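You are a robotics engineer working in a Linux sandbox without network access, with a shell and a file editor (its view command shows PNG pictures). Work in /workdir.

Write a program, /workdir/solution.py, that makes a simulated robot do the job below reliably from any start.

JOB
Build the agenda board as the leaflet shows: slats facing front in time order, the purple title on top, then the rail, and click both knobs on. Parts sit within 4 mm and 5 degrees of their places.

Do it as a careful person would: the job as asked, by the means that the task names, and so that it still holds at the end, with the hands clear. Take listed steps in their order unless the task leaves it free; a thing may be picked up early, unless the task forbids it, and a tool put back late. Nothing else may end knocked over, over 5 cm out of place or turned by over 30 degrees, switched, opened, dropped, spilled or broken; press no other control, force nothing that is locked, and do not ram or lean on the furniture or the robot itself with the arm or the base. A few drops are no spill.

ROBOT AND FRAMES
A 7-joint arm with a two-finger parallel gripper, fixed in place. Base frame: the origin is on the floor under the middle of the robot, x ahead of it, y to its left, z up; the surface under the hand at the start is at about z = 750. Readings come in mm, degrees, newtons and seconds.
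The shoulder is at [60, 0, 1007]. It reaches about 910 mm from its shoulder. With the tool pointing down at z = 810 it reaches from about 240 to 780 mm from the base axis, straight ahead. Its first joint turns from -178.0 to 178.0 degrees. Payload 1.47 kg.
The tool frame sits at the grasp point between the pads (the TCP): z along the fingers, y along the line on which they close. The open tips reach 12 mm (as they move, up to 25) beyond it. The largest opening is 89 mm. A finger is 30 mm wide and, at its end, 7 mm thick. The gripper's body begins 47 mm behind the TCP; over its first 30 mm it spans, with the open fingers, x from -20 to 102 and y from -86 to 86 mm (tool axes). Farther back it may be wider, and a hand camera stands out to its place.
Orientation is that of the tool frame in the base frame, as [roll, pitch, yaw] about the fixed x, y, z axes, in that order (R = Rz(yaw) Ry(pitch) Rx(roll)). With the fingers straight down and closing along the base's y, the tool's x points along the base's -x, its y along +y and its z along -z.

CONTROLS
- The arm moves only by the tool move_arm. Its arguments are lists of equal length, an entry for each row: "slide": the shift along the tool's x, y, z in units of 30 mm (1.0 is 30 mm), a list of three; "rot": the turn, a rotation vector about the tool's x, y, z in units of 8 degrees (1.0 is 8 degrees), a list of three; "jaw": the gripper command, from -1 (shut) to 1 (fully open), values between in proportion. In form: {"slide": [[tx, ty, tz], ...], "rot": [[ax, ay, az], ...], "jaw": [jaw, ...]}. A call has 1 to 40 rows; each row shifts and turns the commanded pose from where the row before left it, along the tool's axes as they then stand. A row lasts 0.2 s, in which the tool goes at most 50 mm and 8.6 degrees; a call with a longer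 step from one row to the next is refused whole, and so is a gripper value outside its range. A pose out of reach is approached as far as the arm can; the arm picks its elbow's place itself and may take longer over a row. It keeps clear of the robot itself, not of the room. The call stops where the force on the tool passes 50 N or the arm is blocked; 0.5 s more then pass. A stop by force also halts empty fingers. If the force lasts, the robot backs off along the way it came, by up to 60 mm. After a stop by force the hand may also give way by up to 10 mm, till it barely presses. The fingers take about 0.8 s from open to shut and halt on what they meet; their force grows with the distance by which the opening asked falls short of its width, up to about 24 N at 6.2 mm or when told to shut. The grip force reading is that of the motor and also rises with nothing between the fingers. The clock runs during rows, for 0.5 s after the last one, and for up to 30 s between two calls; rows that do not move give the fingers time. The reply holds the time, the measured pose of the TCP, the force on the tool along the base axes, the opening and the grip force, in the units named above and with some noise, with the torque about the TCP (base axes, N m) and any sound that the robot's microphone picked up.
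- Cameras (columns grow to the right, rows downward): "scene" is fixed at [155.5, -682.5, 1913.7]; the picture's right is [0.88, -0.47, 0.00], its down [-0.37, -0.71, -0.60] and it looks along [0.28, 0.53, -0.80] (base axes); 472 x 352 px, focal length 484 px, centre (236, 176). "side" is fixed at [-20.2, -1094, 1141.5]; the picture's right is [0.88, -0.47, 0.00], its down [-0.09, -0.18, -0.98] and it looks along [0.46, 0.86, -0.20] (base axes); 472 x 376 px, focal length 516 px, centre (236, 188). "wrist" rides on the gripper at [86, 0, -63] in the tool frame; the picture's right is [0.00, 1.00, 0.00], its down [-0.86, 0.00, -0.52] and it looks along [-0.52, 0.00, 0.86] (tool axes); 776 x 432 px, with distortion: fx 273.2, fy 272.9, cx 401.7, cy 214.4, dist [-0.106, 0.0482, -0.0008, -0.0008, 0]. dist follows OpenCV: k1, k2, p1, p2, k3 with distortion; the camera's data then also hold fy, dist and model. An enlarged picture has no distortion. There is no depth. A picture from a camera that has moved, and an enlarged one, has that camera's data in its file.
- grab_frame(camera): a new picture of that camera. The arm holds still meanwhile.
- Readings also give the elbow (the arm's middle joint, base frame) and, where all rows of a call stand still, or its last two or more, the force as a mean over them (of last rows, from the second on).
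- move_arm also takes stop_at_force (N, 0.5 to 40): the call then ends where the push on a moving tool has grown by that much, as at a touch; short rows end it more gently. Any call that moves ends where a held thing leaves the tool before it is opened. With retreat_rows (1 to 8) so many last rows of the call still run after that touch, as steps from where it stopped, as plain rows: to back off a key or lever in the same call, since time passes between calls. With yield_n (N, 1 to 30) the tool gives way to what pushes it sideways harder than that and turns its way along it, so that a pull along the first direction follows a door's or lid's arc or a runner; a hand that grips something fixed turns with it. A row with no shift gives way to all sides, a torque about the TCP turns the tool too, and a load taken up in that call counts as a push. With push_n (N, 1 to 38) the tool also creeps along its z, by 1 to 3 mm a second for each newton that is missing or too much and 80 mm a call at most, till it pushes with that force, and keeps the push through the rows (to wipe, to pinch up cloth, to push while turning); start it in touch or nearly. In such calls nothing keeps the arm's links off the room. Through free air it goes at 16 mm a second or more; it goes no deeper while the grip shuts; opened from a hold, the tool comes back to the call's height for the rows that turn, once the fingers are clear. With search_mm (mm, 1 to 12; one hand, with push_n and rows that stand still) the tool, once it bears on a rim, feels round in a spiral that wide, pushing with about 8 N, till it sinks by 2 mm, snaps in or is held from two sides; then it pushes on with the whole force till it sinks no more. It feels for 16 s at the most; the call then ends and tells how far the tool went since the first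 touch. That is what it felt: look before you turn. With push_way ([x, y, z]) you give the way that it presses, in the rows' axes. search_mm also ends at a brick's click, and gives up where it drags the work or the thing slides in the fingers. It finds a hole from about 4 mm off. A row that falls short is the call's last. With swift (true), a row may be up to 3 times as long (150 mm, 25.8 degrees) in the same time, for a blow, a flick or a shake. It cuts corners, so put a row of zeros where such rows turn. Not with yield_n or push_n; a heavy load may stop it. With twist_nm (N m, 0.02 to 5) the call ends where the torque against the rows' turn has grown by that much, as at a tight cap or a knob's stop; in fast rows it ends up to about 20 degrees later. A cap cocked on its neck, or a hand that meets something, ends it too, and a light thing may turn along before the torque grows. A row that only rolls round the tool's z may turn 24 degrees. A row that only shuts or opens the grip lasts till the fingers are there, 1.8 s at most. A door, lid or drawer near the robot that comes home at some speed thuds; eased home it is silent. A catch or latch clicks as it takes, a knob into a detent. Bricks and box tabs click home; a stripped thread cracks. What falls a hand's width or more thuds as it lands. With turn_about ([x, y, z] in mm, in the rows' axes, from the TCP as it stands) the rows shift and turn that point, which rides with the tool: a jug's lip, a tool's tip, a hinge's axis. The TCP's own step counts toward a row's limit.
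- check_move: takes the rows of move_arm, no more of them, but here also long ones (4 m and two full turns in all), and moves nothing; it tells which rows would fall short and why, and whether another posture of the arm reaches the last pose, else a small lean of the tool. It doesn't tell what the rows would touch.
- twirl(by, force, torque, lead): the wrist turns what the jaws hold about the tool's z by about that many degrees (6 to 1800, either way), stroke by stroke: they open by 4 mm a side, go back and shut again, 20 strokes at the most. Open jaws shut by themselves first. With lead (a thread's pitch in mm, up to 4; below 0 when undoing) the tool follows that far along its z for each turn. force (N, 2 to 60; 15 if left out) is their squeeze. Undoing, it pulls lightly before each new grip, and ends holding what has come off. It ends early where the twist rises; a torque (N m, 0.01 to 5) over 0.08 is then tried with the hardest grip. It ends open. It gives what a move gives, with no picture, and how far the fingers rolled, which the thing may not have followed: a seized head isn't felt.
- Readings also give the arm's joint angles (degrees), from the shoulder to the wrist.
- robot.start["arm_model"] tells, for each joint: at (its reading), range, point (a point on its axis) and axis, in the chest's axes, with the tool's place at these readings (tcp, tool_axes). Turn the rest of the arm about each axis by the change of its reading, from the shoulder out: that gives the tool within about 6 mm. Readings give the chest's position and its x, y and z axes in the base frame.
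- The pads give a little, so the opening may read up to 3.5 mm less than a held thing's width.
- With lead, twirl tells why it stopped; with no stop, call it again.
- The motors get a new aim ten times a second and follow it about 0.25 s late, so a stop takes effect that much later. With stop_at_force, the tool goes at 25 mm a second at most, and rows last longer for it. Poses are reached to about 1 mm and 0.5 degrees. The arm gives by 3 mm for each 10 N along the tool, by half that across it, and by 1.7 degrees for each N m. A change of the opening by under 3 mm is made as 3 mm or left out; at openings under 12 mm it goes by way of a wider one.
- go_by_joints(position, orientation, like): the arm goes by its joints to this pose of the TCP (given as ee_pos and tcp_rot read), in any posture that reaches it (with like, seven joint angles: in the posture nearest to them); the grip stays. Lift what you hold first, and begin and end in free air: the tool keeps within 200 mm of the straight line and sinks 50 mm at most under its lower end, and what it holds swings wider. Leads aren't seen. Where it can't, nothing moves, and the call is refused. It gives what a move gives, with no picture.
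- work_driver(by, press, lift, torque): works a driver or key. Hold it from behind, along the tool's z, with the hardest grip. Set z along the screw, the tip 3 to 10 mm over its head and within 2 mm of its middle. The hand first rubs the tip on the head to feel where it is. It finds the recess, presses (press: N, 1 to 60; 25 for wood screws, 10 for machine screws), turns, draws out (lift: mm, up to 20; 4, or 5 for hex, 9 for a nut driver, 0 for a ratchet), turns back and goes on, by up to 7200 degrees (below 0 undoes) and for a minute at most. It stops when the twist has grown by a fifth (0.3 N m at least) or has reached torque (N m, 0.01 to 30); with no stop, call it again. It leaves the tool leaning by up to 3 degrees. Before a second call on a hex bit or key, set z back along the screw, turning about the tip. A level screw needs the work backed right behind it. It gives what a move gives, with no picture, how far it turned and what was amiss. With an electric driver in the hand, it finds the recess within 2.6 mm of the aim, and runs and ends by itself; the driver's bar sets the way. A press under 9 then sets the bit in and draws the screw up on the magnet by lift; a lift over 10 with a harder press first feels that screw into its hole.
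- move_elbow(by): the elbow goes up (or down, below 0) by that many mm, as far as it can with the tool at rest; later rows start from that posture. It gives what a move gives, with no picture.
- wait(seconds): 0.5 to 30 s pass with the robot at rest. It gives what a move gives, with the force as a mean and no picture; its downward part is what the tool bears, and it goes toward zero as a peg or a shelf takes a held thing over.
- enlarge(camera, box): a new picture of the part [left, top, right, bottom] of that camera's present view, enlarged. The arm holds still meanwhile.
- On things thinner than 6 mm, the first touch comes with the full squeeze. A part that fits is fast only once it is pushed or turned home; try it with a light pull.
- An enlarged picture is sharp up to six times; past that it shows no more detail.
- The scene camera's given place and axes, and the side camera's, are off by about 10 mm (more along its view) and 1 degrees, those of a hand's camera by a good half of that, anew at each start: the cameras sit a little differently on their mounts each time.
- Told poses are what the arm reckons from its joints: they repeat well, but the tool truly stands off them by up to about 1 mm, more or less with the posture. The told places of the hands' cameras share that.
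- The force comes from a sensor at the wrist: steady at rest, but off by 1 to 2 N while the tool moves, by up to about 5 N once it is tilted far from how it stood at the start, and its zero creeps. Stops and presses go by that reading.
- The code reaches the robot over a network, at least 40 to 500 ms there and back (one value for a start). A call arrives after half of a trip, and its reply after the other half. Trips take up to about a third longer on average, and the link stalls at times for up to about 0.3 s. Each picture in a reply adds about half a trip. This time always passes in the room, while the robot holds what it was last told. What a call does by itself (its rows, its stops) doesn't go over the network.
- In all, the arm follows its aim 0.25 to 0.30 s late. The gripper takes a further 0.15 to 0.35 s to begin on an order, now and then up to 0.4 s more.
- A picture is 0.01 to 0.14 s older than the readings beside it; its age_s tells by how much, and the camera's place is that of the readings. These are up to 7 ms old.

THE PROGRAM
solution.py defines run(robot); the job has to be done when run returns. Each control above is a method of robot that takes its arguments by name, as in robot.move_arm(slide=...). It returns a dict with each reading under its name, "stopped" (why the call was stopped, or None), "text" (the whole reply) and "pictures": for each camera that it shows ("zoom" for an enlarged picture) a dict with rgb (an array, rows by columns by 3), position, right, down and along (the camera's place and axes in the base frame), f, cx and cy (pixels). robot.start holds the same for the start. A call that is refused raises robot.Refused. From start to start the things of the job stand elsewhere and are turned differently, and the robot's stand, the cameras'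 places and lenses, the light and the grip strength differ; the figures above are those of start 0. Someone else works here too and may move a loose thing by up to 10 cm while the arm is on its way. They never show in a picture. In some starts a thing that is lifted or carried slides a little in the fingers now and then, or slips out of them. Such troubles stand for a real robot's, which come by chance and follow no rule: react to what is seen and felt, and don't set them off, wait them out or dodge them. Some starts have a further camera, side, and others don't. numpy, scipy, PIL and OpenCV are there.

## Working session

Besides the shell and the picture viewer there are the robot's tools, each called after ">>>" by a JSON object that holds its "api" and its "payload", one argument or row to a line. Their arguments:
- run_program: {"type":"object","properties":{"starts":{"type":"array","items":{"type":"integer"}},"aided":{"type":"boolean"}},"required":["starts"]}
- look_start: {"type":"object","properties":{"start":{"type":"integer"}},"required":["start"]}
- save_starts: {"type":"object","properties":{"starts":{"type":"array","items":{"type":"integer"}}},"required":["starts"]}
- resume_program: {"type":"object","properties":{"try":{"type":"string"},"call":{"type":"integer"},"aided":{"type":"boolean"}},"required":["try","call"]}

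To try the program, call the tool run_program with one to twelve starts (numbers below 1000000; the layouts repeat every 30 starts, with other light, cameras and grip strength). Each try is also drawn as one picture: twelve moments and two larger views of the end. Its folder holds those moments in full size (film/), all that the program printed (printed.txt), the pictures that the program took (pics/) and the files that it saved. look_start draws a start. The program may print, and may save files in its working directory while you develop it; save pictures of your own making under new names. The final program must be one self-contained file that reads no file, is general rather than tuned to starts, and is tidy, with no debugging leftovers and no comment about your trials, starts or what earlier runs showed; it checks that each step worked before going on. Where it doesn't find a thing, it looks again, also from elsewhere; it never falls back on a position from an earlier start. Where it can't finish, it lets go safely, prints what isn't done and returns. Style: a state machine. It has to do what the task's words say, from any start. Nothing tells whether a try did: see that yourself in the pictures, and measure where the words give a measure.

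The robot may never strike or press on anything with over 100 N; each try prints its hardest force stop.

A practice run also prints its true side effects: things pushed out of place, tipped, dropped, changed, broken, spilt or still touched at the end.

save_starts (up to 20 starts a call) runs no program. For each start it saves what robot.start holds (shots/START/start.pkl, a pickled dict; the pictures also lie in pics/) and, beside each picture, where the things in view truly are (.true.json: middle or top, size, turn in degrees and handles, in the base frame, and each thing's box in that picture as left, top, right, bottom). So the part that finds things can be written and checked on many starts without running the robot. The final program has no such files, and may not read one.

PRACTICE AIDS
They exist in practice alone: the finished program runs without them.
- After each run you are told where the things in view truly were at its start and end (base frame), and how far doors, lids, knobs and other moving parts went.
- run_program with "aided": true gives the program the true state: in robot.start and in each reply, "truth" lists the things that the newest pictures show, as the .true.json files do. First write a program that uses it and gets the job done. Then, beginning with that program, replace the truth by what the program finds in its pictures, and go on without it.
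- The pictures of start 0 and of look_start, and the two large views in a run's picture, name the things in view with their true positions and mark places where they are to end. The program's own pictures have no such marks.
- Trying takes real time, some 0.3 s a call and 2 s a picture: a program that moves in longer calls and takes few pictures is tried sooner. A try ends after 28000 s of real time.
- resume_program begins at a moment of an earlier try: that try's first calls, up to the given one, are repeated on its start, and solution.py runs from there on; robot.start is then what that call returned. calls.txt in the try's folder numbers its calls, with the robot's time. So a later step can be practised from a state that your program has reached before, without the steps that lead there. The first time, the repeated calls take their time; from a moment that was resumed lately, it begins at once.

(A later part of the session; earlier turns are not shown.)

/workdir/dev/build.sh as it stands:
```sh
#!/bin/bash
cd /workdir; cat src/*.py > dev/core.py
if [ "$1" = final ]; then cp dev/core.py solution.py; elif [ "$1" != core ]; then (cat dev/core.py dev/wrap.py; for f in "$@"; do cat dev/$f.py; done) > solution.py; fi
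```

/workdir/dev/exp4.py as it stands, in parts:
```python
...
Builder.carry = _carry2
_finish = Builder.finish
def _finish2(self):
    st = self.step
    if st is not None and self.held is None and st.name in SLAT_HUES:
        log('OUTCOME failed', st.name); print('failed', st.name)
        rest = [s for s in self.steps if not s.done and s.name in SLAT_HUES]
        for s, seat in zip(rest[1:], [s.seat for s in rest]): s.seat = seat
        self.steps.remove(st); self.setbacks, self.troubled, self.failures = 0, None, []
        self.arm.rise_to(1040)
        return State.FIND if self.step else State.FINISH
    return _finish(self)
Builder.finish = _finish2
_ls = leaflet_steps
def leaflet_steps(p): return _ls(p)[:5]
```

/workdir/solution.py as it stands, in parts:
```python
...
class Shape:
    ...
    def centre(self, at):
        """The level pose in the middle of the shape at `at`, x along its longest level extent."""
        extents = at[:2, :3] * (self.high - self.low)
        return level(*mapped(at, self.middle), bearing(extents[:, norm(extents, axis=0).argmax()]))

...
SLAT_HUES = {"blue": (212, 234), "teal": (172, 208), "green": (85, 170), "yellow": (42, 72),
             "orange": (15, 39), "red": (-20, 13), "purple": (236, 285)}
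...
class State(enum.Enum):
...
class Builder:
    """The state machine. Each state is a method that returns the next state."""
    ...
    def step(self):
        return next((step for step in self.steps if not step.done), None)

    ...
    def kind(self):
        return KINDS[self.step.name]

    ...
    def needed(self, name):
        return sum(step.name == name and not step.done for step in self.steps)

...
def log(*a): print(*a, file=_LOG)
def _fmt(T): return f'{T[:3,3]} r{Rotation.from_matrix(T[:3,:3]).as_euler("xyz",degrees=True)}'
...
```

```bash
cd /workdir; cat src/e_arm.py src/c_survey.py; cat dev/sm.py dev/scan.py; ls runs | tail -30
```

```text
# ----------------------------------------------------------------------------------- arm

class Trouble(Exception):
    """A step did not work."""


class Arm:
    """The robot's controls in terms of poses: `tool` is where the tool is, `aim` where it was sent."""

    def __init__(self, robot):
        self.robot = robot
        self.sounds = ""
        self.bias = np.eye(4)                          # the steady error of the pose readings
        self._note(robot.start)
        self.aim, self.opening = self.tool, FULL_OPENING
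        self.mount = np.eye(4)
        self.wide_angle = Picture(robot.start["pictures"]["wrist"], self.mount)
        self.lens = inv(self.tool) @ self.wide_angle.told
        self.pairs = [(self.reading, self.wide_angle.told)]

    def _note(self, reply):
        self.reading = np.eye(4)
        self.reading[:3, :3] = Rotation.from_euler("xyz", reply["tcp_rot"], degrees=True).as_matrix()
        self.tool = pose(reply["ee_pos"]) @ self.bias @ self.reading
        self.reading[:3, 3] = reply["ee_pos"]
        self.width, self.elbow = reply["width"], np.array(reply["elbow"])
        self.joints, self.load = np.array(reply["joint angles"], float), -reply["contact_force"][2]
        self.sounds += str(reply.get("heard", ""))

    @property
    def twisted(self):
        return abs(self.joints[2]) > 60

    @property
    def elbow_drift(self):
        """How far the elbow has swung from the place for which routes are planned."""
        return norm(self.elbow - posture(self.tool)[1])

    def follow(self, poses, **options):
        """Sends the tool through the poses, one a row; false if it was stopped on the way."""
        for first in range(0, len(poses), 40):
            rows = np.array(poses[first:first + 40])
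            steps = inv(np.array([self.aim, *rows[:-1]])) @ rows
            reply = self.robot.move_arm(slide=(steps[:, :3, 3] / 30).tolist(),
                                        rot=[(turn_of(step) / 8).tolist() for step in steps],
                                        jaw=[2 * self.opening / FULL_OPENING - 1] * len(rows), **options)
            self._note(reply)
            if reply["stopped"] or "leant on" in reply["text"]:
                way = np.vstack([line_between(start, goal, 0.25, 0.25)
                                 for start, goal in zip([self.aim, *rows], rows)])
                marks = np.array([(0, 0, 0, 1), (100, 0, 0, 1), (0, 100, 0, 1)]).T
                self.aim = way[norm((way - self.tool) @ marks, axis=(1, 2)).argmin()]
                return False
            self.aim = rows[-1]
        return True

    def slide(self, *goals, step=40.0, **options):
        """Goes in straight lines through the goals, `step` mm a row."""
        return self.follow([row for start, goal in zip([self.aim, *goals], goals)
                            for row in line_between(start, goal, step, min(8.0, step))], **options)

    def settle(self, goal, focus=(0, 0, 0)):
        """Shifts the aim until the tool's point `focus` stands where `goal` puts it. The arm
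        turns in steps of half a degree, so only shifts can do that."""
        for gain in (1.0, 0.6):
            error = mapped(goal, focus) - mapped(self.tool, focus)
            if norm(error) < 0.85:
                break
            self.follow([pose(gain * error) @ self.aim] * 2)

    def travel(self, goal, obstacles, load=NOTHING):
        """Goes to the goal on a free route, with the boxes `load` in the hand."""
        legs = plan_route(self.aim, goal, np.concatenate([finger_boxes(self.width), load]), obstacles)
        if legs is None:
            raise Trouble("there is no free route")
        for poses in legs:
            if not self.slide(*poses[::-2][::-1], step=48.0):
                raise Trouble("the arm was stopped on its way")
        if self.elbow_drift > 90:
            self._note(self.robot.move_elbow(by=200))
        if difference(self.tool, goal)[0] > 2.5:
            self.follow([self.aim] * 3)
        if difference(self.tool, goal)[0] > 3:
            self.aim = self.tool
            self.slide(goal, step=10)
        error = (self.tool - goal)[:3, 3]
        self.aim = pose(error * (1.0 if norm(error) > 3 else 0.3)) @ self.aim
        if norm(error) > 8:
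            raise Trouble("the arm fell short")

    def wipe(self, shift):
        """Moves by the shift, bearing lightly on whatever is under the fingertips."""
        self.slide(shift @ self.aim, step=2.5, push_n=float(np.clip(3.5 - self.load, 2, 9)),
                   push_way=(-self.aim[2, :3]).tolist())
        self.aim = self.tool

    def rise_to(self, height):
        if height > self.aim[2, 3] + 1:
            self.slide(within_reach(raised(self.aim, height - self.aim[2, 3])), step=20)

    def leave(self, height):
        """Takes the open fingers off a part and up to that height."""
        if on_its_side(self.aim):
            self.slide(withdrawn(self.aim, 35), step=10)
        self.rise_to(height)

    def unfold(self, goal):
        """Rises and, if it can, goes by the joints to the goal, so that the elbow is up."""
        self.rise_to(goal[2, 3])
        orientation = Rotation.from_matrix(goal[:3, :3]).as_euler("xyz", degrees=True)
        with contextlib.suppress(self.robot.Refused):
            for _ in range(2):
                like = self.joints.copy()
                like[::2] = azimuth(goal[:3, 3]), 0, 0, wrist_roll(goal)
                self._note(self.robot.go_by_joints(position=goal[:3, 3].tolist(),
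                                                   orientation=orientation.tolist(), like=like.tolist()))
                self.aim = goal
                if self.elbow_drift < 20:
                    break

    def set_opening(self, opening):
        if opening != self.opening:
            self.opening = opening
            self.follow([self.aim])

    def _reconcile(self):
        """Fits the camera's place on the tool and the bias of the readings to all the pairs of a
        reading and a camera pose so far, so that both tell the same place of the tool."""
        errors = [inv(reading) @ camera @ inv(self.lens) for reading, camera in self.pairs]
        terms = [np.c_[np.eye(3), reading[:3, :3].T] for reading, _ in self.pairs]
        values = [np.c_[error[:3, 3], turn_of(error)] for error in errors]
        fit = np.linalg.lstsq(np.vstack([*terms, 0.6 * np.eye(6)[3:]]),
                              np.vstack([*values, np.zeros((3, 2))]), rcond=None)[0]
        self.lens, self.bias = pose(*fit[:3].T) @ self.lens, pose(*fit[3:].T)

    def _picture(self, data, margin=0.0):
        picture = Picture(data, self.mount)
        if difference(self.tool @ self.lens, picture.told)[0] < 2.5:
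            self.pairs.append((self.reading, picture.told))
            self._reconcile()
        self.tool = picture.told @ inv(self.lens)
        picture.hand = list(self.tool @ grown([*finger_boxes(self.width), HAND_BODY[0]], margin))
        return picture

    def wide_picture(self):
        return self._picture(self.robot.grab_frame(camera="wrist")["pictures"]["wrist"], 6.0)

    def close_picture(self, points, margin):
        """An enlarged picture of the points, as far as they are in view, and `margin` mm around."""
        around = (points[:, None] + margin * np.vstack([np.eye(3), -np.eye(3)])).reshape(-1, 3)
        pixels = self.wide_angle.project(mapped(inv(self.tool @ self.lens @ self.mount), around))
        size = self.wide_angle.size
        low, high = np.clip(pixels.min(axis=0), 0, size), np.clip(pixels.max(axis=0), 0, size)
        half = np.maximum(high - low, size / 6) / 2
        middle = np.clip((low + high) / 2, half, size - half)
        corners = np.rint([*middle - half, *middle + half]).astype(int).tolist()
        return self._picture(self.robot.enlarge(camera="wrist", box=corners)["pictures"]["zoom"])

    def overlook(self, eye, target, turn=0.0):
        """The tool pose that puts the camera at `eye`, or as near as it gets, looking at `target`;
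        `turn` is the camera's heading relative to the way from the robot."""
        eye = eye + max(0.0, NEAREST_EYE - norm((eye - SHOULDER)[:2])) * toward(azimuth(eye))
        heading = azimuth(eye) + turn
        ahead = np.degrees(np.arctan2((target - eye) @ toward(heading), eye[2] - target[2]))
        tool = aimed((0, 0, 0), heading, np.clip(ahead + 18, 0, 45))
        tool[:3, 3] = eye - mapped(tool, self.lens[:3, 3])
        return within_reach(tool)


# -------------------------------------------------------------------------------- survey

def ramp(values, low, high):
    return np.clip((values - low) / (high - low), 0, 1).astype(np.float32)


def look_of(rgb, table, look):
    """How much each pixel has the look, from 0 to 1, judged against the table's colour. A look
    is a slat's name, "wood", "metal", "dark", "black", or "any" for all but the table."""
    soft = cv2.GaussianBlur(rgb.astype(np.float32), (0, 0), 0.7)
    if look in SLAT_HUES:
        hue, saturation, value = cv2.split(cv2.cvtColor(soft / np.float32(table), cv2.COLOR_RGB2HSV))
        low, high = SLAT_HUES[look]
        least = {"green": 0.22, "purple": 0.28, "teal": 0.33}.get(look, 0.42)
        return (ramp(np.abs(wrapped(hue - (low + high) / 2)) - (high - low) / 2, 3, -3)
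                * ramp(saturation, least - 0.07, least + 0.07) * ramp(value, 0.12, 0.3))
    red, green, blue = cv2.split(np.log((soft + 8) / np.float32(table + 8)))
    warm, bright = red - blue, (red + green + blue) / 3
    plain = ramp(np.abs(green - (red + blue) / 2), 0.25, 0.15)
    if look == "wood":
        return ramp(warm, 0.08, 0.25) * ramp(warm, 1.1, 0.8) * plain
    if look == "metal":
        return ramp(warm, -0.06, -0.22) * ramp(warm, -0.9, -0.7) * ramp(bright, -0.9, -0.6) * plain
    if look == "dark":
        return ramp(bright, -0.25, -0.6) * ramp(warm, 0.0, -0.15) * plain
    if look == "black":
        return ramp(bright, -0.55, -0.95) * ramp(warm, 0.35, 0.15)
    return np.maximum(ramp(np.abs(warm), 0.1, 0.22), ramp(bright, -0.6, -0.9))


class Survey:
    """Plan views of the table from wide pictures, in which things are spotted by their look."""

    CELL = 3.0
    XS, YS = np.arange(220.0, 920.0, CELL), np.arange(-580.0, 860.0, CELL)

    def __init__(self, pictures, others=()):
        self.pictures, self.others = pictures, others
        self.plan = functools.cache(self._plan)
        self.colours = [self._table_colour(picture) for picture in pictures]
        self.colour = np.mean(self.colours, axis=0)
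        taken, known = self.plan("any", TABLE)
        self.bare = (taken < 0.5) & (known > 0)
        self.edge = self.YS[self.bare.sum(axis=0) * self.CELL > 110].max(initial=0.0)

    def _grid(self, z):
        return face_grid(np.eye(4), self.XS, self.YS, [z])

    def _table_colour(self, picture):
        """The commonest warm tint on the table's plane."""
        rgb, seen = picture.sample(picture.rgb, self._grid(TABLE)[::4, self.YS < 500][:, ::4])
        warm = np.log((rgb[seen, 0] + 8.0) / (rgb[seen, 2] + 8.0))
        return np.median(rgb[seen][warm >= np.percentile(warm, 40)], axis=0)

    def _plan(self, look, z):
        """How much each cell at that height has the look, and whether it was seen. A slat's
        colour counts in any picture, all else only where all that show the cell agree."""
        views = [picture.sample(look_of(picture.rgb, colour, look), self._grid(z), self.others)
                 for picture, colour in zip(self.pictures, self.colours)]
        looks, seen = map(np.array, zip(*views))
        merged = (looks * seen).max(axis=0) if look in SLAT_HUES else np.where(seen, looks, 1).min(axis=0)
        return np.float32(merged * seen.any(axis=0)), np.float32(seen.any(axis=0))

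    def spot(self, look, z, length, width, gap, rim, near=None):
        """Level poses on the table of patches of that look, height and size, the best first.
        From `gap` mm outside the patch, a rim has to look different. Patches count the more,
        the closer they are to the pose `near`."""
        alike, known = self.plan(look, z)
        other = known - (alike if look in SLAT_HUES else self.plan("any", z)[0])
        away = 0.0 if near is None else norm(self._grid(z)[..., :2] - near[:2, 3], axis=-1)
        likely = np.float32((self.YS < self.edge) / (1 + (away / 300) ** 2))
        layers = np.dstack([alike * likely, known, other])
        boxes = [tuple(2 * int((side / 2 + grown) / self.CELL) + 1 for side in (length, width))
                 for grown in (0, gap, gap + rim)]
        inner, between, outer = np.prod(boxes, axis=1)
        middle, apart = np.array(alike.shape) / 2, max(0.4 * length, 24)
        patches = []
        step = 180.0 if length == width else np.degrees(max(10.0, width / 3) / length)
        for yaw in np.arange(0.0, 180.0, step):
            axes = level(yaw=yaw)[:2, :2]
            half = (middle @ np.abs(axes)).astype(int)
            warp = np.c_[axes, middle - axes @ half]
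            turned = cv2.warpAffine(layers, warp[::-1], tuple(2 * half),
                                    flags=cv2.INTER_LINEAR | cv2.WARP_INVERSE_MAP)
            sums = [cv2.boxFilter(turned, -1, box, normalize=False) for box in boxes]
            inside, around = sums[0] / inner, (sums[2] - sums[1]) / (outer - between)
            scores = (inside[..., 0] / np.maximum(inside[..., 1], 0.8)
                      * (around[..., 2] / np.maximum(around[..., 1], 0.8)) ** 3)
            for _ in range(6):
                _, score, _, cell = cv2.minMaxLoc(scores)
                cv2.circle(scores, cell, int(apart / self.CELL), 0, -1)
                x, y = warp @ (*cell, 1) * self.CELL + (self.XS[0], self.YS[0])
                patches.append((score, level(x, y, TABLE, yaw)))
        distinct = []
        for score, at in sorted(patches, key=lambda patch: -patch[0]):
            if score > 0.06 and all(difference(at, other)[0] > apart for other in distinct):
                distinct.append(at)
        return distinct

    def clearance(self, points):
        """How far the points are from whatever is not bare table."""
        bare = cv2.medianBlur(np.uint8(self.bare), 3)
        distances = cv2.distanceTransform(np.pad(bare, 1), cv2.DIST_L2, 3)[1:-1, 1:-1] * self.CELL
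        cells = (points[..., :2] - (self.XS[0], self.YS[0])) / self.CELL
        return map_coordinates(distances, np.moveaxis(cells, -1, 0), order=1)

    def clutter(self, points):
        """Boxes for whatever stands around the points of a part, the part itself left out."""
        levels = np.array([10, 24, 40, 60, 80])
        solid = np.cumprod([self.plan("any", TABLE + z)[0][::3, ::3] > 0.5 for z in levels], axis=0)
        grid, heights = self._grid(TABLE)[::3, ::3], (solid.T * levels).max(axis=-1).T
        away = norm(grid[:, :, None, :2] - points[:, :2], axis=-1).min(axis=-1)
        chosen = (heights > 0) & (away > 16) & (away < 130)
        return np.array([pose(foot) @ box((-4, 4), (-4, 4), (0, height))
                         for foot, height in zip(grid[chosen], heights[chosen])]).reshape(-1, 4, 4)
# compact story of a run: sm.py run [from-regex] [max lines]
import sys,re
txt=open(f'/workdir/runs/{sys.argv[1]}/log.txt').read().split('\n')
if len(sys.argv)>2: txt=txt[next(i for i,l in enumerate(txt) if re.search(sys.argv[2],l)):]
out=[];cur='';best=None;tr=None
def flush():
    global best,tr,cur
    if best: cur+=f' {best[1]}={best[0]:.2f}@{best[2]}'
    if tr: cur+=f' T{tr}'
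    best=tr=None
for l in txt:
    if l.startswith('=='):
        flush(); s=l.split()[1]
        if s in('FIND','SURVEY') and len(cur)>60: out.append(cur); cur=''
        if s not in('RECOVER','PLAN'): cur+=' '+s[:4].lower()
    m=re.match(r'  (L\d+)_(\w+) sup ([\d.]+) .* at \[(.*?)\] r\[(.*?)\]',l)
    if m and (not best or float(m[3])>best[0]) and cur.split()[-1]=='find':
        from scipy.spatial.transform import Rotation as R; import numpy as np
        p=[round(float(x)) for x in m[4].split()]; r=R.from_euler('xyz',[float(x) for x in m[5].split()],degrees=True).as_matrix()
        best=(float(m[3]),m[1],f'{p[0]},{p[1]},{p[2]} t{np.degrees(np.arccos(np.clip(r[2,2],-1,1))):.0f}')
    m=re.match(r'\s+truth (.*) \((.*)\) (\S+) (\S+)',l)
    if m and ('knob' in m[1] or len(sys.argv)>4) and cur.split()[-1:] in(['find'],['surv']): tr=f"({m[2].replace('.0','').replace(' ','')}) t{m[4]}"
    if l.startswith('!!'): flush(); cur+=' !'+l[11:].split(' ',1)[1][:34]+'!'
    if l.startswith(('DROPPED','OUTCOME')): flush(); cur+=' '+' '.join(l.split()[:2])
    if '??' in l and 'leant' in l: cur+=' LEANT'
out.append(cur); print('\n'.join(out[:int(sys.argv[3]) if len(sys.argv)>3 else 99]))
# per run: low supports, big in-hand shifts, troubles, stops
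import sys,glob,re
for pat in sys.argv[1:]:
  for f in sorted(glob.glob(f'/workdir/runs/{pat}/log.txt'),key=lambda f:int(re.findall(r'start(\d+)',f)[0])):
    st='';out=[];el=0;last=None
    for l in open(f):
        if l.startswith('=='): st=' '.join(l.split()[1:3])
        m=re.match(r'  (L\d+)_(\w+) sup ([\d.]+) d \[(.*?)\] r \[(.*?)\]',l)
        if m:
            d=[float(x) for x in m[4].split()]; r=[float(x) for x in m[5].split()]; s=st.split()[0]
            if float(m[3])<.6 and s not in('FIND','STUDY'): out.append(f'{st}:{m[1]}={m[3]}')
            elif s not in('FIND','STUDY') and (max(map(abs,d))>3.5 or max(map(abs,r))>3): out.append(f'{st}:{m[1]} d{[round(x) for x in d]} r{[round(x) for x in r]}'.replace(', ',','))
        if l.startswith('!!'): out.append('!!'+l[10:].strip()[:44])
        if 'left the tool' in l or 'passed its limit' in l or 'blocked' in l or 'thud' in l: out.append(st+':'+l.split()[0]+l[l.rfind(']')+1:].rstrip()[:50])
        if ' move0 ' in l: el+=1
        if 'direct False' in l: out.append(st+' hop')
        if 'Traceback' in l: out.append('CRASH')
    print(f.split('/')[-2],f'elbow{el}',' | '.join(out[:22]))
029_start127
029_start128
029_start129
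029_start17
030_start114
030_start119
030_start122
030_start130
030_start131
030_start132
030_start133
030_start134
030_start135
030_start136
030_start137
030_start138
031_start14
031_start17
031_start18
031_start2
031_start5
031_start9
032_start10
032_start14
032_start17
032_start2
032_start20
032_start27
032_start4
032_start9
```

```bash
cd /workdir/dev; for s in 14 10 4 9; do echo "--- $s"; timeout 60 python sm.py 032_start$s DROPPED 40 | cut -c1-260; done
```

```text
--- 14
 DROPPED blue surv find L032=0.90@593,534,756 t0 pick !the fingers missed the blue!
 find L056=0.87@424,525,756 t1 pick !the hand did not get to the blue!
 find L078=0.99@595,533,756 t0 drag find L100=0.96@595,534,755 t1 pick !the hand did not get to the blue!
 find L123=1.00@595,534,756 t1 pick !the hand did not get to the blue!
 find L150=0.87@492,471,766 t90 drag find L180=0.79@494,460,769 t91 pick !the fingers missed the blue!
 find L191=0.98@595,534,757 t2 pick !the hand did not get to the blue!
 find L214=1.00@595,533,756 t1 drag find L237=0.86@424,525,756 t1 pick !the hand did not get to the blue! OUTCOME failed
 find L259=0.89@594,534,756 t0 pick gaug set_ gaug find L263=0.96@421,-78,749 t0 pick gaug OUTCOME ok carr inse rele chec
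 find L270=0.97@425,526,756 t0 pick gaug DROPPED green surv find L288=0.78@457,535,773 t103 pick !the hand did not get to the green!
 find L297=0.82@434,533,767 t76 pick !the fingers missed the green!
 find L328=0.75@454,534,773 t113 drag find L350=0.82@460,476,773 t107 pick gaug set_ gaug
 find L360=1.00@507,232,750 t0 pick gaug OUTCOME ok carr inse rele chec fini
--- 10
 DROPPED blue surv find L040=1.00@563,353,764 t0 pick gaug OUTCOME ok carr inse rele chec
 find L060=0.97@672,352,755 t0 pick gaug set_ gaug find L064=0.98@380,-119,750 t0 pick gaug DROPPED teal
 surv find L071=0.78@372,-119,751 t1 pick gaug OUTCOME ok carr inse rele chec
 find L094=0.97@502,355,755 t0 pick gaug DROPPED green surv find L116=0.93@534,351,771 t102 pick !the hand did not get to the green!
 find L133=0.88@535,351,771 t106 pick !the hand did not get to the green!
 find L154=0.80@533,351,771 t106 drag find L194=0.79@535,350,771 t101 pick !the hand did not get to the green!
 find L203=0.78@511,351,766 t77 pick !the fingers missed the green!
 find L236=0.82@516,351,765 t90 drag find L252=0.92@519,462,765 t87 pick !the fingers missed the green!
 find L265=0.91@494,462,765 t90 pick !the fingers missed the green!
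 find L286=0.91@491,461,764 t91 drag find L318=0.87@514,447,770 t104 pick !the fingers missed the green! OUTCOME failed fini
--- 4
 DROPPED blue surv find L053=0.76@485,361,768 t92 pick !the fingers missed the blue!
 find L078=0.98@487,361,771 t99 pick !the fingers missed the blue!
 find L085=0.98@488,361,770 t99 drag find L138=0.88@489,362,768 t90 pick !the fingers missed the blue!
 find L150=0.86@493,361,768 t89 pick !the hand did not get to the blue!
 find L169=0.75@428,368,757 t1 drag find L191=0.88@429,366,757 t1 pick !the hand did not get to the blue!
 find L214=0.84@429,367,757 t1 pick !the hand did not get to the blue!
 find L249=0.95@500,473,767 t90 drag find L270=0.82@506,471,767 t90 pick !the fingers missed the blue! OUTCOME failed
 find L281=1.00@599,359,756 t0 pick gaug OUTCOME ok carr inse rele chec
 find L288=0.98@429,368,756 t0 pick gaug DROPPED green surv find L309=0.91@432,366,787 t159 pick gaug OUTCOME ok carr inse rele chec fini
--- 9
 DROPPED blue surv find L036=0.84@658,398,756 t1 pick !the hand did not get to the blue!
 find L064=0.98@563,377,767 t89 pick !the hand did not get to the blue!
 find L087=0.97@564,378,767 t89 drag find L105=0.91@490,363,756 t1 pick gaug set_ gaug
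 find L129=1.00@423,34,750 t0 pick gaug OUTCOME ok carr inse rele chec
 find L161=0.73@658,397,756 t0 pick gaug DROPPED teal surv find L168=0.71@655,397,746 t18 pick !the fingers missed the teal!
 find L195=1.00@661,400,766 t83 pick !the hand did not get to the teal!
 find L209=1.00@661,400,766 t88 drag find L230=0.94@676,340,765 t88 pick !the hand did not get to the teal!
 find L252=0.97@676,340,765 t88 pick gaug set_ gaug find L273=1.00@422,34,750 t0 pick gaug OUTCOME ok carr inse rele chec
 find L304=0.98@501,361,755 t0 pick gaug DROPPED green surv find L321=0.83@495,358,772 t94 pick !the fingers missed the green!
 find L346=0.98@494,359,767 t93 pick !the fingers missed the green!
 find L367=1.00@496,359,766 t93 drag find L383=0.79@502,330,767 t94 pick !the fingers missed the green!
 find L392=0.93@504,330,764 t93 pick !the fingers missed the green!
 find L413=0.92@505,332,765 t93 drag find L453=0.94@506,331,764 t93 pick !the fingers missed the green!
 find L474=0.90@509,332,764 t93 pick !the fingers missed the green!
 find L495=0.89@511,332,765 t93 drag find L531=0.92@524,269,767 t91 pick gaug set_ gaug OUTCOME failed fini
```

```bash
cd /workdir; cat src/d_motion.py
```

```text
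# --------------------------------------------------------------------------------- reach

SHOULDER = np.array([60.0, 0.0, 1007.0])
UPPER_ARM, FOREARM, ELBOW_OFFSET, WRIST_OFFSET, HAND_LENGTH = 297.6, 351.1, 77.5, 76.0, 247.0
LEAST_STRETCH, MOST_STRETCH, MOST_ROLL, NEAREST_EYE = 190.0, 641.0, 163.0, 280.0
FULL_OPENING, FINGER_REACH = 89.0, 25.0
DOWN = rolled(180)
HAND_BODY = np.array([box((-30, 30), (-52, 52), (-100, -47)), box((-38, 38), (-52, 52), (-154, -100)),
                      box((-56, -33), (-17, 17), (-122, -84)), box((-38, 38), (-38, 38), (-200, -154)),
                      pose((92.7, 0, -74), (0, -31, 0)) @ box((-14, 14), (-22, 22), (-14, 14)),
                      pose((65, 0, -105), (0, -42, 0)) @ box((-36, 36), (-15, 15), (-7, 7))])


def finger_boxes(opening):
    """The fingers and their links in the tool frame; the tips draw back as they open."""
    half = opening / 2
    tip = FINGER_REACH - 13 * (opening / FULL_OPENING) ** 2
    sections = [((half, half + 9), (tip - 12, tip)), ((half, half + 13), (tip - 40, tip - 12)),
                ((0.6 * half + 4, half + 28), (-36, tip - 40)), ((8, 0.7 * half + 55), (-57, -32))]
    return np.array([box((-15, 15), side * np.array(ys), zs) for ys, zs in sections for side in (1, -1)])


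def aimed(position, heading, tilt):
    """The tool pointing down with its camera toward `heading`, then tilted that way."""
    return level(*position, heading) @ DOWN @ pitched(tilt)


def heading_of(tool):
    return bearing((tool[0, 0] - tool[1, 1], tool[1, 0] + tool[0, 1]))


def on_its_side(tool):
    """Whether one finger is above the other."""
    return abs(tool[2, 1]) > 0.7


def withdrawn(tool, distance):
    """The tool drawn off a part: upward, unless a finger is under the part."""
    return tool @ level(z=-1.3 * distance) if on_its_side(tool) else raised(tool, distance)


def azimuth(point):
    return bearing(point - SHOULDER)


def stretch(tools):
    """The least distance from shoulder to wrist with which the tool poses are reached."""
    axis = tools[..., :3, 2]
    back = SHOULDER - tools[..., :3, 3] + HAND_LENGTH * axis
    return norm(back - WRIST_OFFSET * across(back, axis), axis=-1)


def posture(tools):
    """With the elbow up: the wrist, the elbow, the way from the tool's axis to the wrist, and the
    way from there along the forearm."""
    axis = tools[..., :3, 2]
    top = tools[..., :3, 3] - HAND_LENGTH * axis
    forearm_end = SHOULDER
    for _ in range(3):
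        offset = across(forearm_end - top, axis)
        wrist = top + WRIST_OFFSET * offset
        line, length = unit(wrist - SHOULDER), norm(wrist - SHOULDER, axis=-1, keepdims=True)
        foot = np.clip((length + (UPPER_ARM ** 2 - FOREARM ** 2) / length) / 2, -UPPER_ARM, UPPER_ARM)
        elbow = SHOULDER + foot * line + np.sqrt(UPPER_ARM ** 2 - foot ** 2) * across(UP, line)
        forearm_end = elbow + ELBOW_OFFSET * across(elbow - SHOULDER + UP, unit(wrist - elbow))
    return wrist, elbow, offset, unit(forearm_end - wrist)


def wrist_roll(tools):
    """The last joint's angle, which is zero with the camera facing away from the robot."""
    offset = posture(tools)[2]
    return np.degrees(np.arctan2((offset * tools[..., :3, 1]).sum(axis=-1),
                                 -(offset * tools[..., :3, 0]).sum(axis=-1)))


def spare_reach(tools):
    """How far the poses are from the arm's limits: mm of stretch or degrees of roll."""
    span = stretch(tools)
    return min(MOST_STRETCH - span.max(), span.min() - LEAST_STRETCH,
               MOST_ROLL - np.abs(wrist_roll(tools)).max())


def within_reach(tools):
    """The poses, drawn toward or away from the robot as far as the arm's stretch needs."""
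    tools = tools.copy()
    for _ in range(6):
        span = stretch(tools)[..., None]
        outward = across(tools[..., :3, 3] - SHOULDER, UP)
        tools[..., :3, 3] += outward * (np.clip(span, LEAST_STRETCH, MOST_STRETCH) - span)
    return tools


def link_boxes(start, end, upward, width, height, overhang):
    along = unit(end - start)
    upward = across(upward, along)
    length = norm(end - start, axis=-1, keepdims=True) / 2 + overhang
    boxes = np.tile(np.eye(4), (len(along), 1, 1))
    boxes[:, :3] = np.stack([along * length, np.cross(upward, along) * width, upward * height,
                             (start + end) / 2], axis=-1)
    return boxes


def arm_boxes(tools):
    """For each tool pose the boxes of the links. The forearm swings out to one side of the wrist."""
    wrist, elbow, offset, forearm = posture(tools)
    side = np.cross(offset, tools[:, :3, 2])
    bulge = wrist + 50 * side
    return np.stack([link_boxes(wrist - WRIST_OFFSET * offset, wrist, tools[:, :3, 2], 55, 47, 40),
                     link_boxes(bulge, bulge + 105 * forearm, np.cross(side, forearm), 60, 48, 42),
                     link_boxes(wrist, elbow, UP, 58, 48, 0),
                     link_boxes(elbow, SHOULDER, UP, 65, 55, 0)], axis=1)


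def body_boxes(tools, carried):
    """For each tool pose the boxes of arm and hand; `carried` adds boxes in the tool frame."""
    return np.concatenate([tools[:, None] @ np.concatenate([HAND_BODY, carried]), arm_boxes(tools)], axis=1)


def line_between(start, goal, step, turn_step, unwind=False):
    """Poses after `start` up to `goal`. With `unwind` the tool turns about the vertical the
    way round that keeps the last joint off its stop, else the short way."""
    turn = 0.0
    if unwind:
        wanted = azimuth(goal[:3, 3]) - azimuth(start[:3, 3]) - wrist_roll(goal) + wrist_roll(start)
        turn = wanted + wrapped(heading_of(goal) - heading_of(start) - wanted)
    lean = turn_of(inv(start) @ level(yaw=-turn) @ goal)
    way = goal[:3, 3] - start[:3, 3]
    count = int(max(norm(way) / step, (abs(turn) + norm(lean)) / turn_step)) + 1
    shares = np.arange(1, count + 1)[:, None] / count
    poses = np.tile(np.eye(4), (count, 1, 1))
    poses[:, :3, :3] = (Rotation.from_rotvec(shares * turn * UP, degrees=True).as_matrix()
                        @ start[:3, :3] @ Rotation.from_rotvec(shares * lean, degrees=True).as_matrix())
    poses[:, :3, 3] = start[:3, 3] + shares * way
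    return poses


def plan_route(start, goal, carried, obstacles, margin=18.0):
    """The shortest route by up to two waypoints that keeps clear of the obstacles, as legs of
    poses; None if there is none. Near a tight end, that end's own gap is enough. No detour
    leads toward the back of the table, where the leaflet stands."""
    ends = np.array([start, goal])
    end_gaps = gaps(body_boxes(ends, carried), obstacles)

    def leg(first, last):
        poses = within_reach(line_between(first, last, 20.0, 4.0, unwind=True))
        poses[-1] = last
        away = norm(poses[:, None, :3, 3] - ends[:, :3, 3], axis=-1)
        needed = np.minimum(margin, (end_gaps - 1 + 0.1 * away).min(axis=1))
        return poses if (gaps(body_boxes(poses, carried), obstacles) >= needed).all() else None

    shifts = np.array([(0, 0, height) + side * toward(90 + angle) for height in (0, 50, 110, 220)
                       for side, count in ((0, 1), (70, 5), (170, 5))
                       for angle in np.arange(count) * 45.0])
    options = [np.array([end, *within_reach(np.array([pose(shift) @ end for shift in shifts[1:]]))])
               for end in ends]
    leaving = functools.cache(lambda k: leg(start, options[0][k]))
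    arriving = functools.cache(lambda k: leg(options[1][k], goal))
    detours = norm(shifts * (1.5, 1.5, 1), axis=1)
    lengths = (detours[:, None] + detours
               + norm(options[0][:, None, :3, 3] - options[1][:, :3, 3], axis=-1))
    tried = 0
    for out, back in zip(*np.unravel_index(np.argsort(lengths, axis=None), lengths.shape)):
        if (out and leaving(out) is None) or (back and arriving(back) is None):
            continue
        middle = leg(options[0][out], options[1][back])
        if middle is not None:
            return [leaving(out)] * bool(out) + [middle] + [arriving(back)] * bool(back)
        tried += 1
        if tried > 1500:
            break
    return None
```

```bash
cd /workdir; ls runs/032_start4 | grep -v '^L' ; ls runs/032_start4/film; awk '/DROPPED blue/{f=1} f' runs/032_start4/log.txt | grep -v '^  contrast\|^  print' | cut -c1-230 | head -120
```

```text
calls.txt
film
film.png
log.txt
pics
printed.txt
solution.py
study.pkl
survey1.pkl
survey2.pkl
survey3.pkl
00_0s.png
01_32s.png
02_63s.png
03_101s.png
04_130s.png
05_169s.png
06_222s.png
07_281s.png
08_351s.png
09_487s.png
10_606s.png
11_732s.png
DROPPED blue [485.9  361.02 771.86] r[ 22.08   0.   -93.34]
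== RECOVER blue call 89 real 161
   #90 145.2 move1  [474.6, 379.6, 831.9] [156.3, -23.2, 96.4] F[-1.0, -2.3, 0.1] w18.9 j[51, 19, -2, 128, 63, 0, -104] e[152, 112, 1267]  
   #91 146.4 move2  [474.0, 379.0, 861.0] [156.3, -23.2, 96.4] F[-0.7, -2.0, 0.3] w18.9 j[60, 15, -12, 131, 50, 4, -92] e[132, 101, 1278]  
== SURVEY blue call 91 real 162
   #92 148.2 move1  [474.5, 379.4, 861.2] [156.3, -23.2, 96.4] F[-0.6, -2.4, 0.3] w88.8 j[60, 15, -12, 131, 50, 4, -92] e[132, 101, 1277]  
  route [array([474., 310., 971.]), array([ 522., -305., 1164.])] 0.0s
   #93 149.7 move4  [473.1, 309.5, 971.0] [156.0, -23.2, 96.9] F[-0.9, -2.8, 0.5] w88.8 j[62, -9, -26, 139, 10, 18, -66] e[81, -10, 1304]  
   #94 154.1 move19  [521.8, -305.0, 1163.1] [-179.8, -28.0, -33.6] F[0.9, -2.4, -0.4] w88.8 j[3, -7, -34, 102, -6, 56, 4] e[68, -29, 1303]  
   #95 grab_frame  (432, 776, 3) f273.2
  route [array([ 357.,   26., 1162.])] 0.0s
   #96 157.2 move10  [357.4, 26.6, 1161.6] [-180.0, -29.9, 4.9] F[0.5, -3.2, 0.2] w88.8 j[16, -57, -5, 138, -8, 69, 8] e[-149, -65, 1209]  
   #97 grab_frame  (432, 776, 3) f273.2
  route [array([ 523.,  371., 1164.])] 0.0s
   #98 160.0 move10  [523.5, 371.5, 1165.4] [179.9, -27.7, 38.7] F[-0.7, -2.7, 0.9] w88.8 j[30, 2, 8, 92, -1, 58, 0] e[111, 39, 1298]  
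   #99 grab_frame  (432, 776, 3) f273.2
  spot blue (474,361,89) (481,441,86) (454,283,72) (481,207,97) (406,477,149) 2.0s
  spot blue (472,358,86) (478,438,86) (466,277,86) (473,195,95) (396,239,23) 3.1s
  spot teal (592,358,86) (598,439,86) (591,276,92) (604,520,86) (820,451,57) 4.5s
  spot green (427,364,86) (430,446,89) (422,283,86) (432,527,89) (404,202,77) 3.7s
== FIND blue call 99 real 187
  route [array([ 532.,  308., 1067.])] 0.0s
   #100 169.0 move4  [532.3, 308.0, 1066.7] [-179.9, -3.7, 33.3] F[-0.1, -0.5, 0.0] w88.8 j[28, 14, 6, 84, -2, 78, 1] e[166, 62, 1278]  
   #101 enlarge [246, 68, 442, 226] (436, 776, 3) f718.5
  route [array([ 333.,  333., 1038.])] 0.0s
   #102 171.0 move6  [332.4, 332.9, 1037.7] [179.9, -28.7, 50.6] F[-0.9, -1.9, -0.1] w88.8 j[40, -30, 10, 144, 9, 38, -6] e[-24, -58, 1286]  
   #103 enlarge [402, 60, 553, 245] (436, 776, 3) f612.9
  L034_SLAT sup 0.72 d [-0.56  1.67  1.  ] r [ 0.1  -0.01  0.76] at [594.2  358.46 757.  ] r[  0.1   -0.01 -93.29] 0.3s
  L035_SLAT sup 0.73 d [-2.8  -2.96  1.42] r [-1.25  0.05  0.85] at [424.45 366.74 757.42] r[ -1.25   0.06 -93.21] 0.3s
  L036_SLAT sup 0.55 d [-0.71  5.36 -2.92] r [-2.9   0.11  0.43] at [490.74 360.81 747.87] r[ 19.03   0.08 -93.15] 0.4s
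  L037_SLAT sup 0.50 d [ 0.01 -0.13 -0.06] r [-0.56  0.03 -0.01] at [490.5  360.82 747.77] r[ 18.47   0.11 -93.16] 0.6s
  L038_SLAT sup 0.42 d [ 0.19 -0.03 -0.08] r [-0.  0. -0.] at [490.46 360.63 747.69] r[ 18.47   0.11 -93.16] 0.1s
  L039_SLAT sup 0.71 d [-0.13  0.03 -0.06] r [-0.  0. -0.] at [490.54 360.94 747.7 ] r[ 18.47   0.11 -93.16] 0.1s
  L040_SLAT sup 0.43 d [-0.76 -1.45 -3.23] r [-16.84  -0.08   0.36] at [476.57 361.67 747.28] r[-16.84  -0.02 -93.22] 1.0s
  L041_SLAT sup 0.51 d [ 0.03 -0.26  0.53] r [-0.49  0.04 -0.  ] at [476.21 361.67 747.84] r[-17.33   0.01 -93.22] 1.1s
  L042_SLAT sup 0.69 d [ 0.36 -1.32 -0.03] r [ 0. -0. -0.] at [474.87 361.38 747.8 ] r[-17.33   0.01 -93.22] 0.2s
  L043_SLAT sup 0.47 d [-0.05  0.05 -0.11] r [ 0. -0. -0.] at [476.26 361.71 747.73] r[-17.33   0.01 -93.22] 0.1s
  L044_SLAT sup 0.45 d [-0.49 -7.95 10.33] r [29.86  0.14  0.31] at [485.09 360.97 767.45] r[ 74.86   0.06 -93.26] 1.4s
  L045_SLAT sup 0.49 d [ 0.38 -0.01  0.06] r [0.06 0.04 0.02] at [485.06 360.59 767.52] r[ 74.92   0.1  -93.24] 2.2s
  L046_SLAT sup 0.47 d [ 0.01 -0.02 -0.05] r [ 0. -0.  0.] at [485.04 360.58 767.47] r[ 74.92   0.1  -93.24] 0.3s
  L047_SLAT sup 0.49 d [-0.14  0.01 -0.  ] r [ 0. -0.  0.] at [485.08 360.73 767.52] r[ 74.92   0.1  -93.24] 0.2s
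  L048_SLAT sup 0.63 d [-0.79 -9.03 16.17] r [15.73  0.12  0.39] at [484.01 361.35 771.92] r[105.73   0.06 -93.18] 2.1s
  L049_SLAT sup 0.63 d [-0.    0.    0.01] r [ 0.04 -0.   -0.  ] at [484.01 361.35 771.94] r[105.77   0.06 -93.18] 3.4s
  L050_SLAT sup 0.65 d [-0.02 -0.03 -0.06] r [-0.  0.  0.] at [483.99 361.37 771.87] r[105.77   0.06 -93.18] 0.6s
  L051_SLAT sup 0.62 d [0.03 0.   0.01] r [-0.  0.  0.] at [484.01 361.32 771.94] r[105.77   0.06 -93.18] 0.6s
  L052_SLAT sup 0.74 d [-0.62 -8.38  8.32] r [-37.4    0.11   0.37] at [484.98 361.09 770.16] r[ 97.6    0.22 -93.27] 4.5s
  L053_SLAT sup 0.76 d [ 0.07  0.09 -0.57] r [-5.39  0.22 -0.02] at [485.17 361.   768.46] r[ 92.2    0.43 -93.33] 4.3s
  L054_SLAT sup 0.73 d [ 0.29 -0.05 -0.15] r [-0. -0.  0.] at [485.1  360.71 768.31] r[ 92.2    0.43 -93.33] 0.8s
  L055_SLAT sup 0.70 d [-0.1  -0.   -0.01] r [-0. -0.  0.] at [485.17 361.1  768.46] r[ 92.2    0.43 -93.33] 0.6s
== PLAN blue call 103 real 221
   #104 grab_frame  (432, 776, 3) f273.2
  grasp [ 0.   29.53 12.  ] r[-90.   0. 165.] lean 0.0 direct False
== PICK blue call 104 real 235
   #105 187.1 move1  [333.2, 332.8, 1037.9] [179.9, -28.5, 50.7] F[-0.4, -2.3, -0.1] w35.2 j[40, -30, 10, 143, 9, 38, -7] e[-23, -58, 1287]  
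   #106 188.1 go_b0  [332.9, 333.0, 1038.3] [179.9, -28.5, 50.7] F[-0.5, -2.4, 0.3] w35.2 j[50, -29, 1, 144, 1, 38, -1] e[-4, -74, 1288]  
  route [array([472., 362., 832.])] 0.1s
   #107 191.0 move7  [472.0, 361.4, 832.2] [178.0, -15.5, 87.1] F[-0.8, -0.4, 0.1] w35.2 j[52, 19, -13, 120, 28, 32, -69] e[159, 106, 1267]  
   #108 enlarge [343, 47, 473, 306] (436, 776, 3) f444.7
  L056_SLAT sup 0.98 d [ 0.28 -0.09 -0.17] r [-0.   -0.01  0.07] at [485.06 360.74 768.29] r[ 92.2    0.42 -93.26] 0.1s
   #109 193.5 move8 4 [471.5, 361.3, 798.1] [178.0, -15.5, 87.1] F[-0.6, -0.6, 0.6] w35.2 j[50, 23, -10, 120, 31, 28, -72] e[172, 119, 1256]  
   #110 196.1 move6 3 [471.9, 360.8, 788.7] [178.0, -15.4, 87.1] F[-0.8, -0.7, -0.1] w35.2 j[49, 24, -10, 120, 32, 26, -74] e[177, 122, 1252]  
   #111 201.8 move1  [471.5, 361.1, 788.8] [178.1, -15.5, 87.0] F[-2.9, -0.3, 0.3] w28.8 j[49, 24, -10, 120, 32, 27, -74] e[177, 122, 1252]  
!! TROUBLE PICK the fingers missed the blue
== RECOVER blue call 111 real 246
   #112 203.0 move1  [471.7, 361.3, 789.1] [177.7, -15.2, 87.2] F[-0.4, -0.5, 0.0] w36.0 j[50, 24, -10, 120, 31, 26, -73] e[176, 123, 1252]  
   #113 204.2 move3  [470.8, 361.0, 831.5] [177.7, -15.1, 87.1] F[-0.8, -0.8, -0.1] w36.0 j[51, 19, -12, 120, 26, 31, -68] e[159, 105, 1267]  
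== FIND blue call 113 real 247
   #114 205.9 move1  [471.0, 361.1, 831.5] [177.7, -15.2, 87.1] F[-0.8, -0.8, 0.1] w88.8 j[51, 19, -12, 120, 26, 31, -68] e[159, 105, 1267]  
  route [array([ 524.,  309., 1067.])] 0.1s
   #115 208.4 move9  [523.2, 308.4, 1066.6] [-179.9, -3.5, 33.7] F[-0.4, -0.4, -0.4] w88.8 j[59, 14, -30, 86, 7, 78, -5] e[142, 86, 1280]  
   #116 enlarge [244, 61, 446, 226] (436, 776, 3) f686.3
  route [array([ 325.,  333., 1038.])] 0.1s
   #117 210.4 move6  [324.4, 333.5, 1038.4] [179.7, -28.8, 51.5] F[-0.8, -2.4, 0.6] w88.8 j[68, -32, -15, 144, -14, 38, 11] e[31, -108, 1283]  
   #118 enlarge [399, 56, 559, 249] (436, 776, 3) f586.7
  L057_SLAT sup 0.78 d [-1.34  3.53  0.92] r [-0.24  0.01  0.88] at [596.04 359.12 756.92] r[ -0.24   0.01 -93.18] 0.6s
  L058_SLAT sup 0.72 d [-2.9  -1.21  1.47] r [-1.01  0.08  0.96] at [426.26 366.72 757.47] r[ -1.01   0.09 -93.1 ] 0.7s
  L059_SLAT sup 0.56 d [ 0.22  1.02 -0.09] r [-2.62 -0.01  0.38] at [486.19 360.81 767.82] r[ 89.58   0.43 -92.97] 1.6s
  L060_SLAT sup 0.71 d [-0.16  1.59  0.32] r [ 2.47 -0.29 -0.08] at [487.78 360.87 768.66] r[ 92.05   0.14 -93.04] 1.3s
  L061_SLAT sup 0.63 d [ 0.11 -0.04 -0.1 ] r [0. 0. 0.] at [487.74 360.76 768.56] r[ 92.05   0.14 -93.04] 0.2s
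  L062_SLAT sup 0.78 d [-0.09 -0.    0.02] r [0. 0. 0.] at [487.78 360.96 768.68] r[ 92.05   0.14 -93.04] 0.3s
  L063_SLAT sup 0.45 d [  0.03   9.99 -17.62] r [-12.88   0.03   0.27] at [480.5  361.25 746.97] r[-12.88   0.06 -93.06] 2.8s
  L064_SLAT sup 0.46 d [ 0.25  0.34 -0.44] r [1.1  0.79 0.31] at [481.06 361.12 746.49] r[-11.78   0.85 -92.74] 2.2s
  L065_SLAT sup 0.44 d [ 0.04  0.07 -0.01] r [-0. -0. -0.] at [481.12 361.07 746.48] r[-11.78   0.85 -92.74] 0.2s
  L066_SLAT sup 0.47 d [-0.09 -0.04  0.11] r [-0. -0. -0.] at [481.02 361.22 746.6 ] r[-11.78   0.85 -92.74] 0.3s
  L067_SLAT sup 0.55 d [-1.65  0.78 -0.8 ] r [42.12  0.25  0.21] at [486.04 362.67 773.14] r[ 87.12   0.15 -93.05] 1.8s
  L068_SLAT sup 0.55 d [ 0.   -0.01  0.01] r [ 0.44 -0.   -0.  ] at [486.04 362.67 773.24] r[ 87.56   0.15 -93.05] 2.7s
  L069_SLAT sup 0.40 d [0.14 0.01 0.02] r [ 0.  0. -0.] at [486.04 362.53 773.26] r[ 87.56   0.15 -93.05] 0.3s
  L070_SLAT sup 0.72 d [-0.07  0.01 -0.03] r [ 0.  0. -0.] at [486.05 362.73 773.21] r[ 87.56   0.15 -93.05] 0.2s
  L071_SLAT sup 0.58 d [0.59 2.49 2.4 ] r [-16.37   1.53   0.1 ] at [487.15 360.36 765.81] r[ 73.63   1.52 -93.44] 1.7s
  L072_SLAT sup 0.58 d [-0.23  0.28 -0.71] r [ 0.32 -0.18 -0.05] at [487.45 360.55 765.16] r[ 73.95   1.34 -93.49] 2.2s
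  L073_SLAT sup 0.62 d [ 0.11 -0.02 -0.04] r [-0.  0. -0.] at [487.42 360.44 765.12] r[ 73.95   1.34 -93.49] 0.3s
  L074_SLAT sup 0.53 d [-0.27  0.07 -0.05] r [-0.  0. -0.] at [487.54 360.82 765.11] r[ 73.95   1.34 -93.49] 0.5s
  L075_SLAT sup 0.79 d [-0.04  2.4  -5.81] r [-35.47   0.     0.3 ] at [487.41 360.97 770.72] r[ 99.53   0.09 -93.05] 2.2s
  L076_SLAT sup 0.79 d [ 0.    0.   -0.01] r [-0.22  0.    0.  ] at [487.42 360.97 770.66] r[ 99.31   0.09 -93.05] 1.5s
  L077_SLAT sup 0.65 d [ 0.08 -0.03 -0.06] r [ 0.  0. -0.] at [487.39 360.89 770.6 ] r[ 99.31   0.09 -93.05] 0.3s
  L078_SLAT sup 0.98 d [-0.05  0.02 -0.05] r [ 0.  0. -0.] at [487.45 361.02 770.61] r[ 99.31   0.09 -93.05] 0.0s
== PLAN blue call 118 real 278
   #119 grab_frame  (432, 776, 3) f273.2
  grasp [45.  26.5 12. ] r[90.  0.  0.] lean 0.0 direct False
== PICK blue call 119 real 286
   #120 225.6 move1  [324.5, 333.5, 1038.1] [179.9, -28.6, 51.4] F[-0.8, -2.3, 0.6] w35.5 j[68, -32, -15, 144, -14, 39, 11] e[31, -108, 1283]  
   #121 226.8 go_b0  [324.8, 333.2, 1038.1] [179.9, -28.6, 51.4] F[-0.9, -1.8, 0.4] w35.5 j[51, -31, 1, 144, 0, 38, 0] e[-6, -80, 1286]  
  route [array([469., 317., 829.])] 0.0s
   #122 231.8 move22  [468.8, 317.2, 829.1] [-170.9, 0.1, -93.0] F[0.0, -1.2, -0.1] w35.5 j[27, 16, 12, 123, -16, 35, 145] e[172, 71, 1274]  
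   #123 enlarge [361, 116, 490, 279] (436, 776, 3) f714.8
  L079_SLAT sup 0.92 d [ 0.5  -0.45 -1.  ] r [ 0.01  0.08 -0.11] at [486.95 360.47 769.67] r[ 99.32   0.17 -93.16] 0.1s
   #124 234.4 move8 4 [468.5, 316.2, 793.2] [-170.9, 0.1, -92.9] F[0.1, -0.9, -0.1] w35.5 j[28, 21, 10, 124, -19, 30, 147] e[189, 81, 1263]  
   #125 236.2 move6 3 [468.6, 316.0, 785.9] [-170.9, 0.1, -92.9] F[-0.1, -1.4, 0.2] w35.5 j[29, 22, 10, 124, -20, 29, 148] e[193, 83, 1260]  
   #126 241.8 move1  [468.2, 316.0, 785.9] [-171.0, 0.1, -92.9] F[-1.9, -1.5, 0.6] w29.1 j[29, 22, 10, 124, -20, 29, 148] e[193, 83, 1260]  
!! TROUBLE PICK the fingers missed the blue
== RECOVER blue call 126 real 297
   #127 243.4 move1  [468.2, 316.0, 785.9] [-171.0, 0.1, -92.9] F[-0.3, -1.2, 0.1] w36.0 j[29, 22, 10, 124, -20, 29, 148] e[193, 83, 1260]  
   #128 244.7 move3  [468.5, 316.3, 829.2] [-170.9, 0.2, -93.3] F[-0.6, -1.3, -0.4] w36.0 j[28, 16, 12, 123, -16, 35, 145] e[171, 71, 1274]  
== FIND blue call 128 real 299
   #129 246.3 move1  [468.4, 315.9, 829.1] [-170.8, 0.2, -93.3] F[-0.4, -1.6, -0.3] w88.8 j[28, 16, 12, 123, -16, 35, 145] e[171, 71, 1274]  
  route [array([468., 386., 939.]), array([ 527.,  310., 1067.])] 0.1s
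   #130 247.8 move4  [468.3, 385.9, 939.0] [-170.8, 0.2, -93.4] F[-0.3, -2.2, 0.5] w88.8 j[32, 15, 15, 105, -13, 55, 147] e[158, 78, 1277]  
   #131 252.1 move18  [526.8, 309.7, 1067.2] [-179.9, -3.2, 33.7] F[-0.7, -0.8, -0.3] w88.8 j[13, 15, 24, 84, -6, 79, 4] e[173, 49, 1278]  
   #132 enlarge [245, 62, 446, 225] (436, 776, 3) f695.5
  route [array([ 327.,  333., 1038.])] 0.0s
```

```bash
cd /workdir/dev; python - <<'E'
s=open('exp4.py').read()
s=s[:s.index('_finish = Builder.finish')]+'''_finish = Builder.finish
def _finish2(self):
    st = self.step
    if st is not None and self.held is None and st.name in ('blue', 'teal', 'green'):
        log('OUTCOME failed', st.name); print('failed', st.name)
    return _finish(self)
Builder.finish = _finish2
_ns = Builder.next_step
def _ns2(self):
    r = _ns(self)
    return State.FINISH if self.step.name == 'yellow' else r
Builder.next_step = _ns2
_ss = Builder.standing_slats
def _ss2(self, pictures):
    r = _ss(self, pictures); log('  NEIGHBOURS', len(r), 'of', sum(1 for n in SLAT_HUES if self.needed(n)) - 1); return r
Builder.standing_slats = _ss2
_bd = Builder.best_drag
def _bd2(self, at):
    t, s = _bd(self, at)
    log('  DRAG', None if t is None else ((inv(self.kind.shape.centre(at)) @ s @ self.kind.shape.centre(at))[:3, 3].round(), _fmt(t))); return t, s
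Builder.best_drag = _bd2
'''
open('exp4.py','w').write(s)
E
./build.sh exp4; cd ..; python -c "import ast;ast.parse(open('solution.py').read())"; tail -5 solution.py
```

```text
_bd = Builder.best_drag
def _bd2(self, at):
    t, s = _bd(self, at)
    log('  DRAG', None if t is None else ((inv(self.kind.shape.centre(at)) @ s @ self.kind.shape.centre(at))[:3, 3].round(), _fmt(t))); return t, s
Builder.best_drag = _bd2
```

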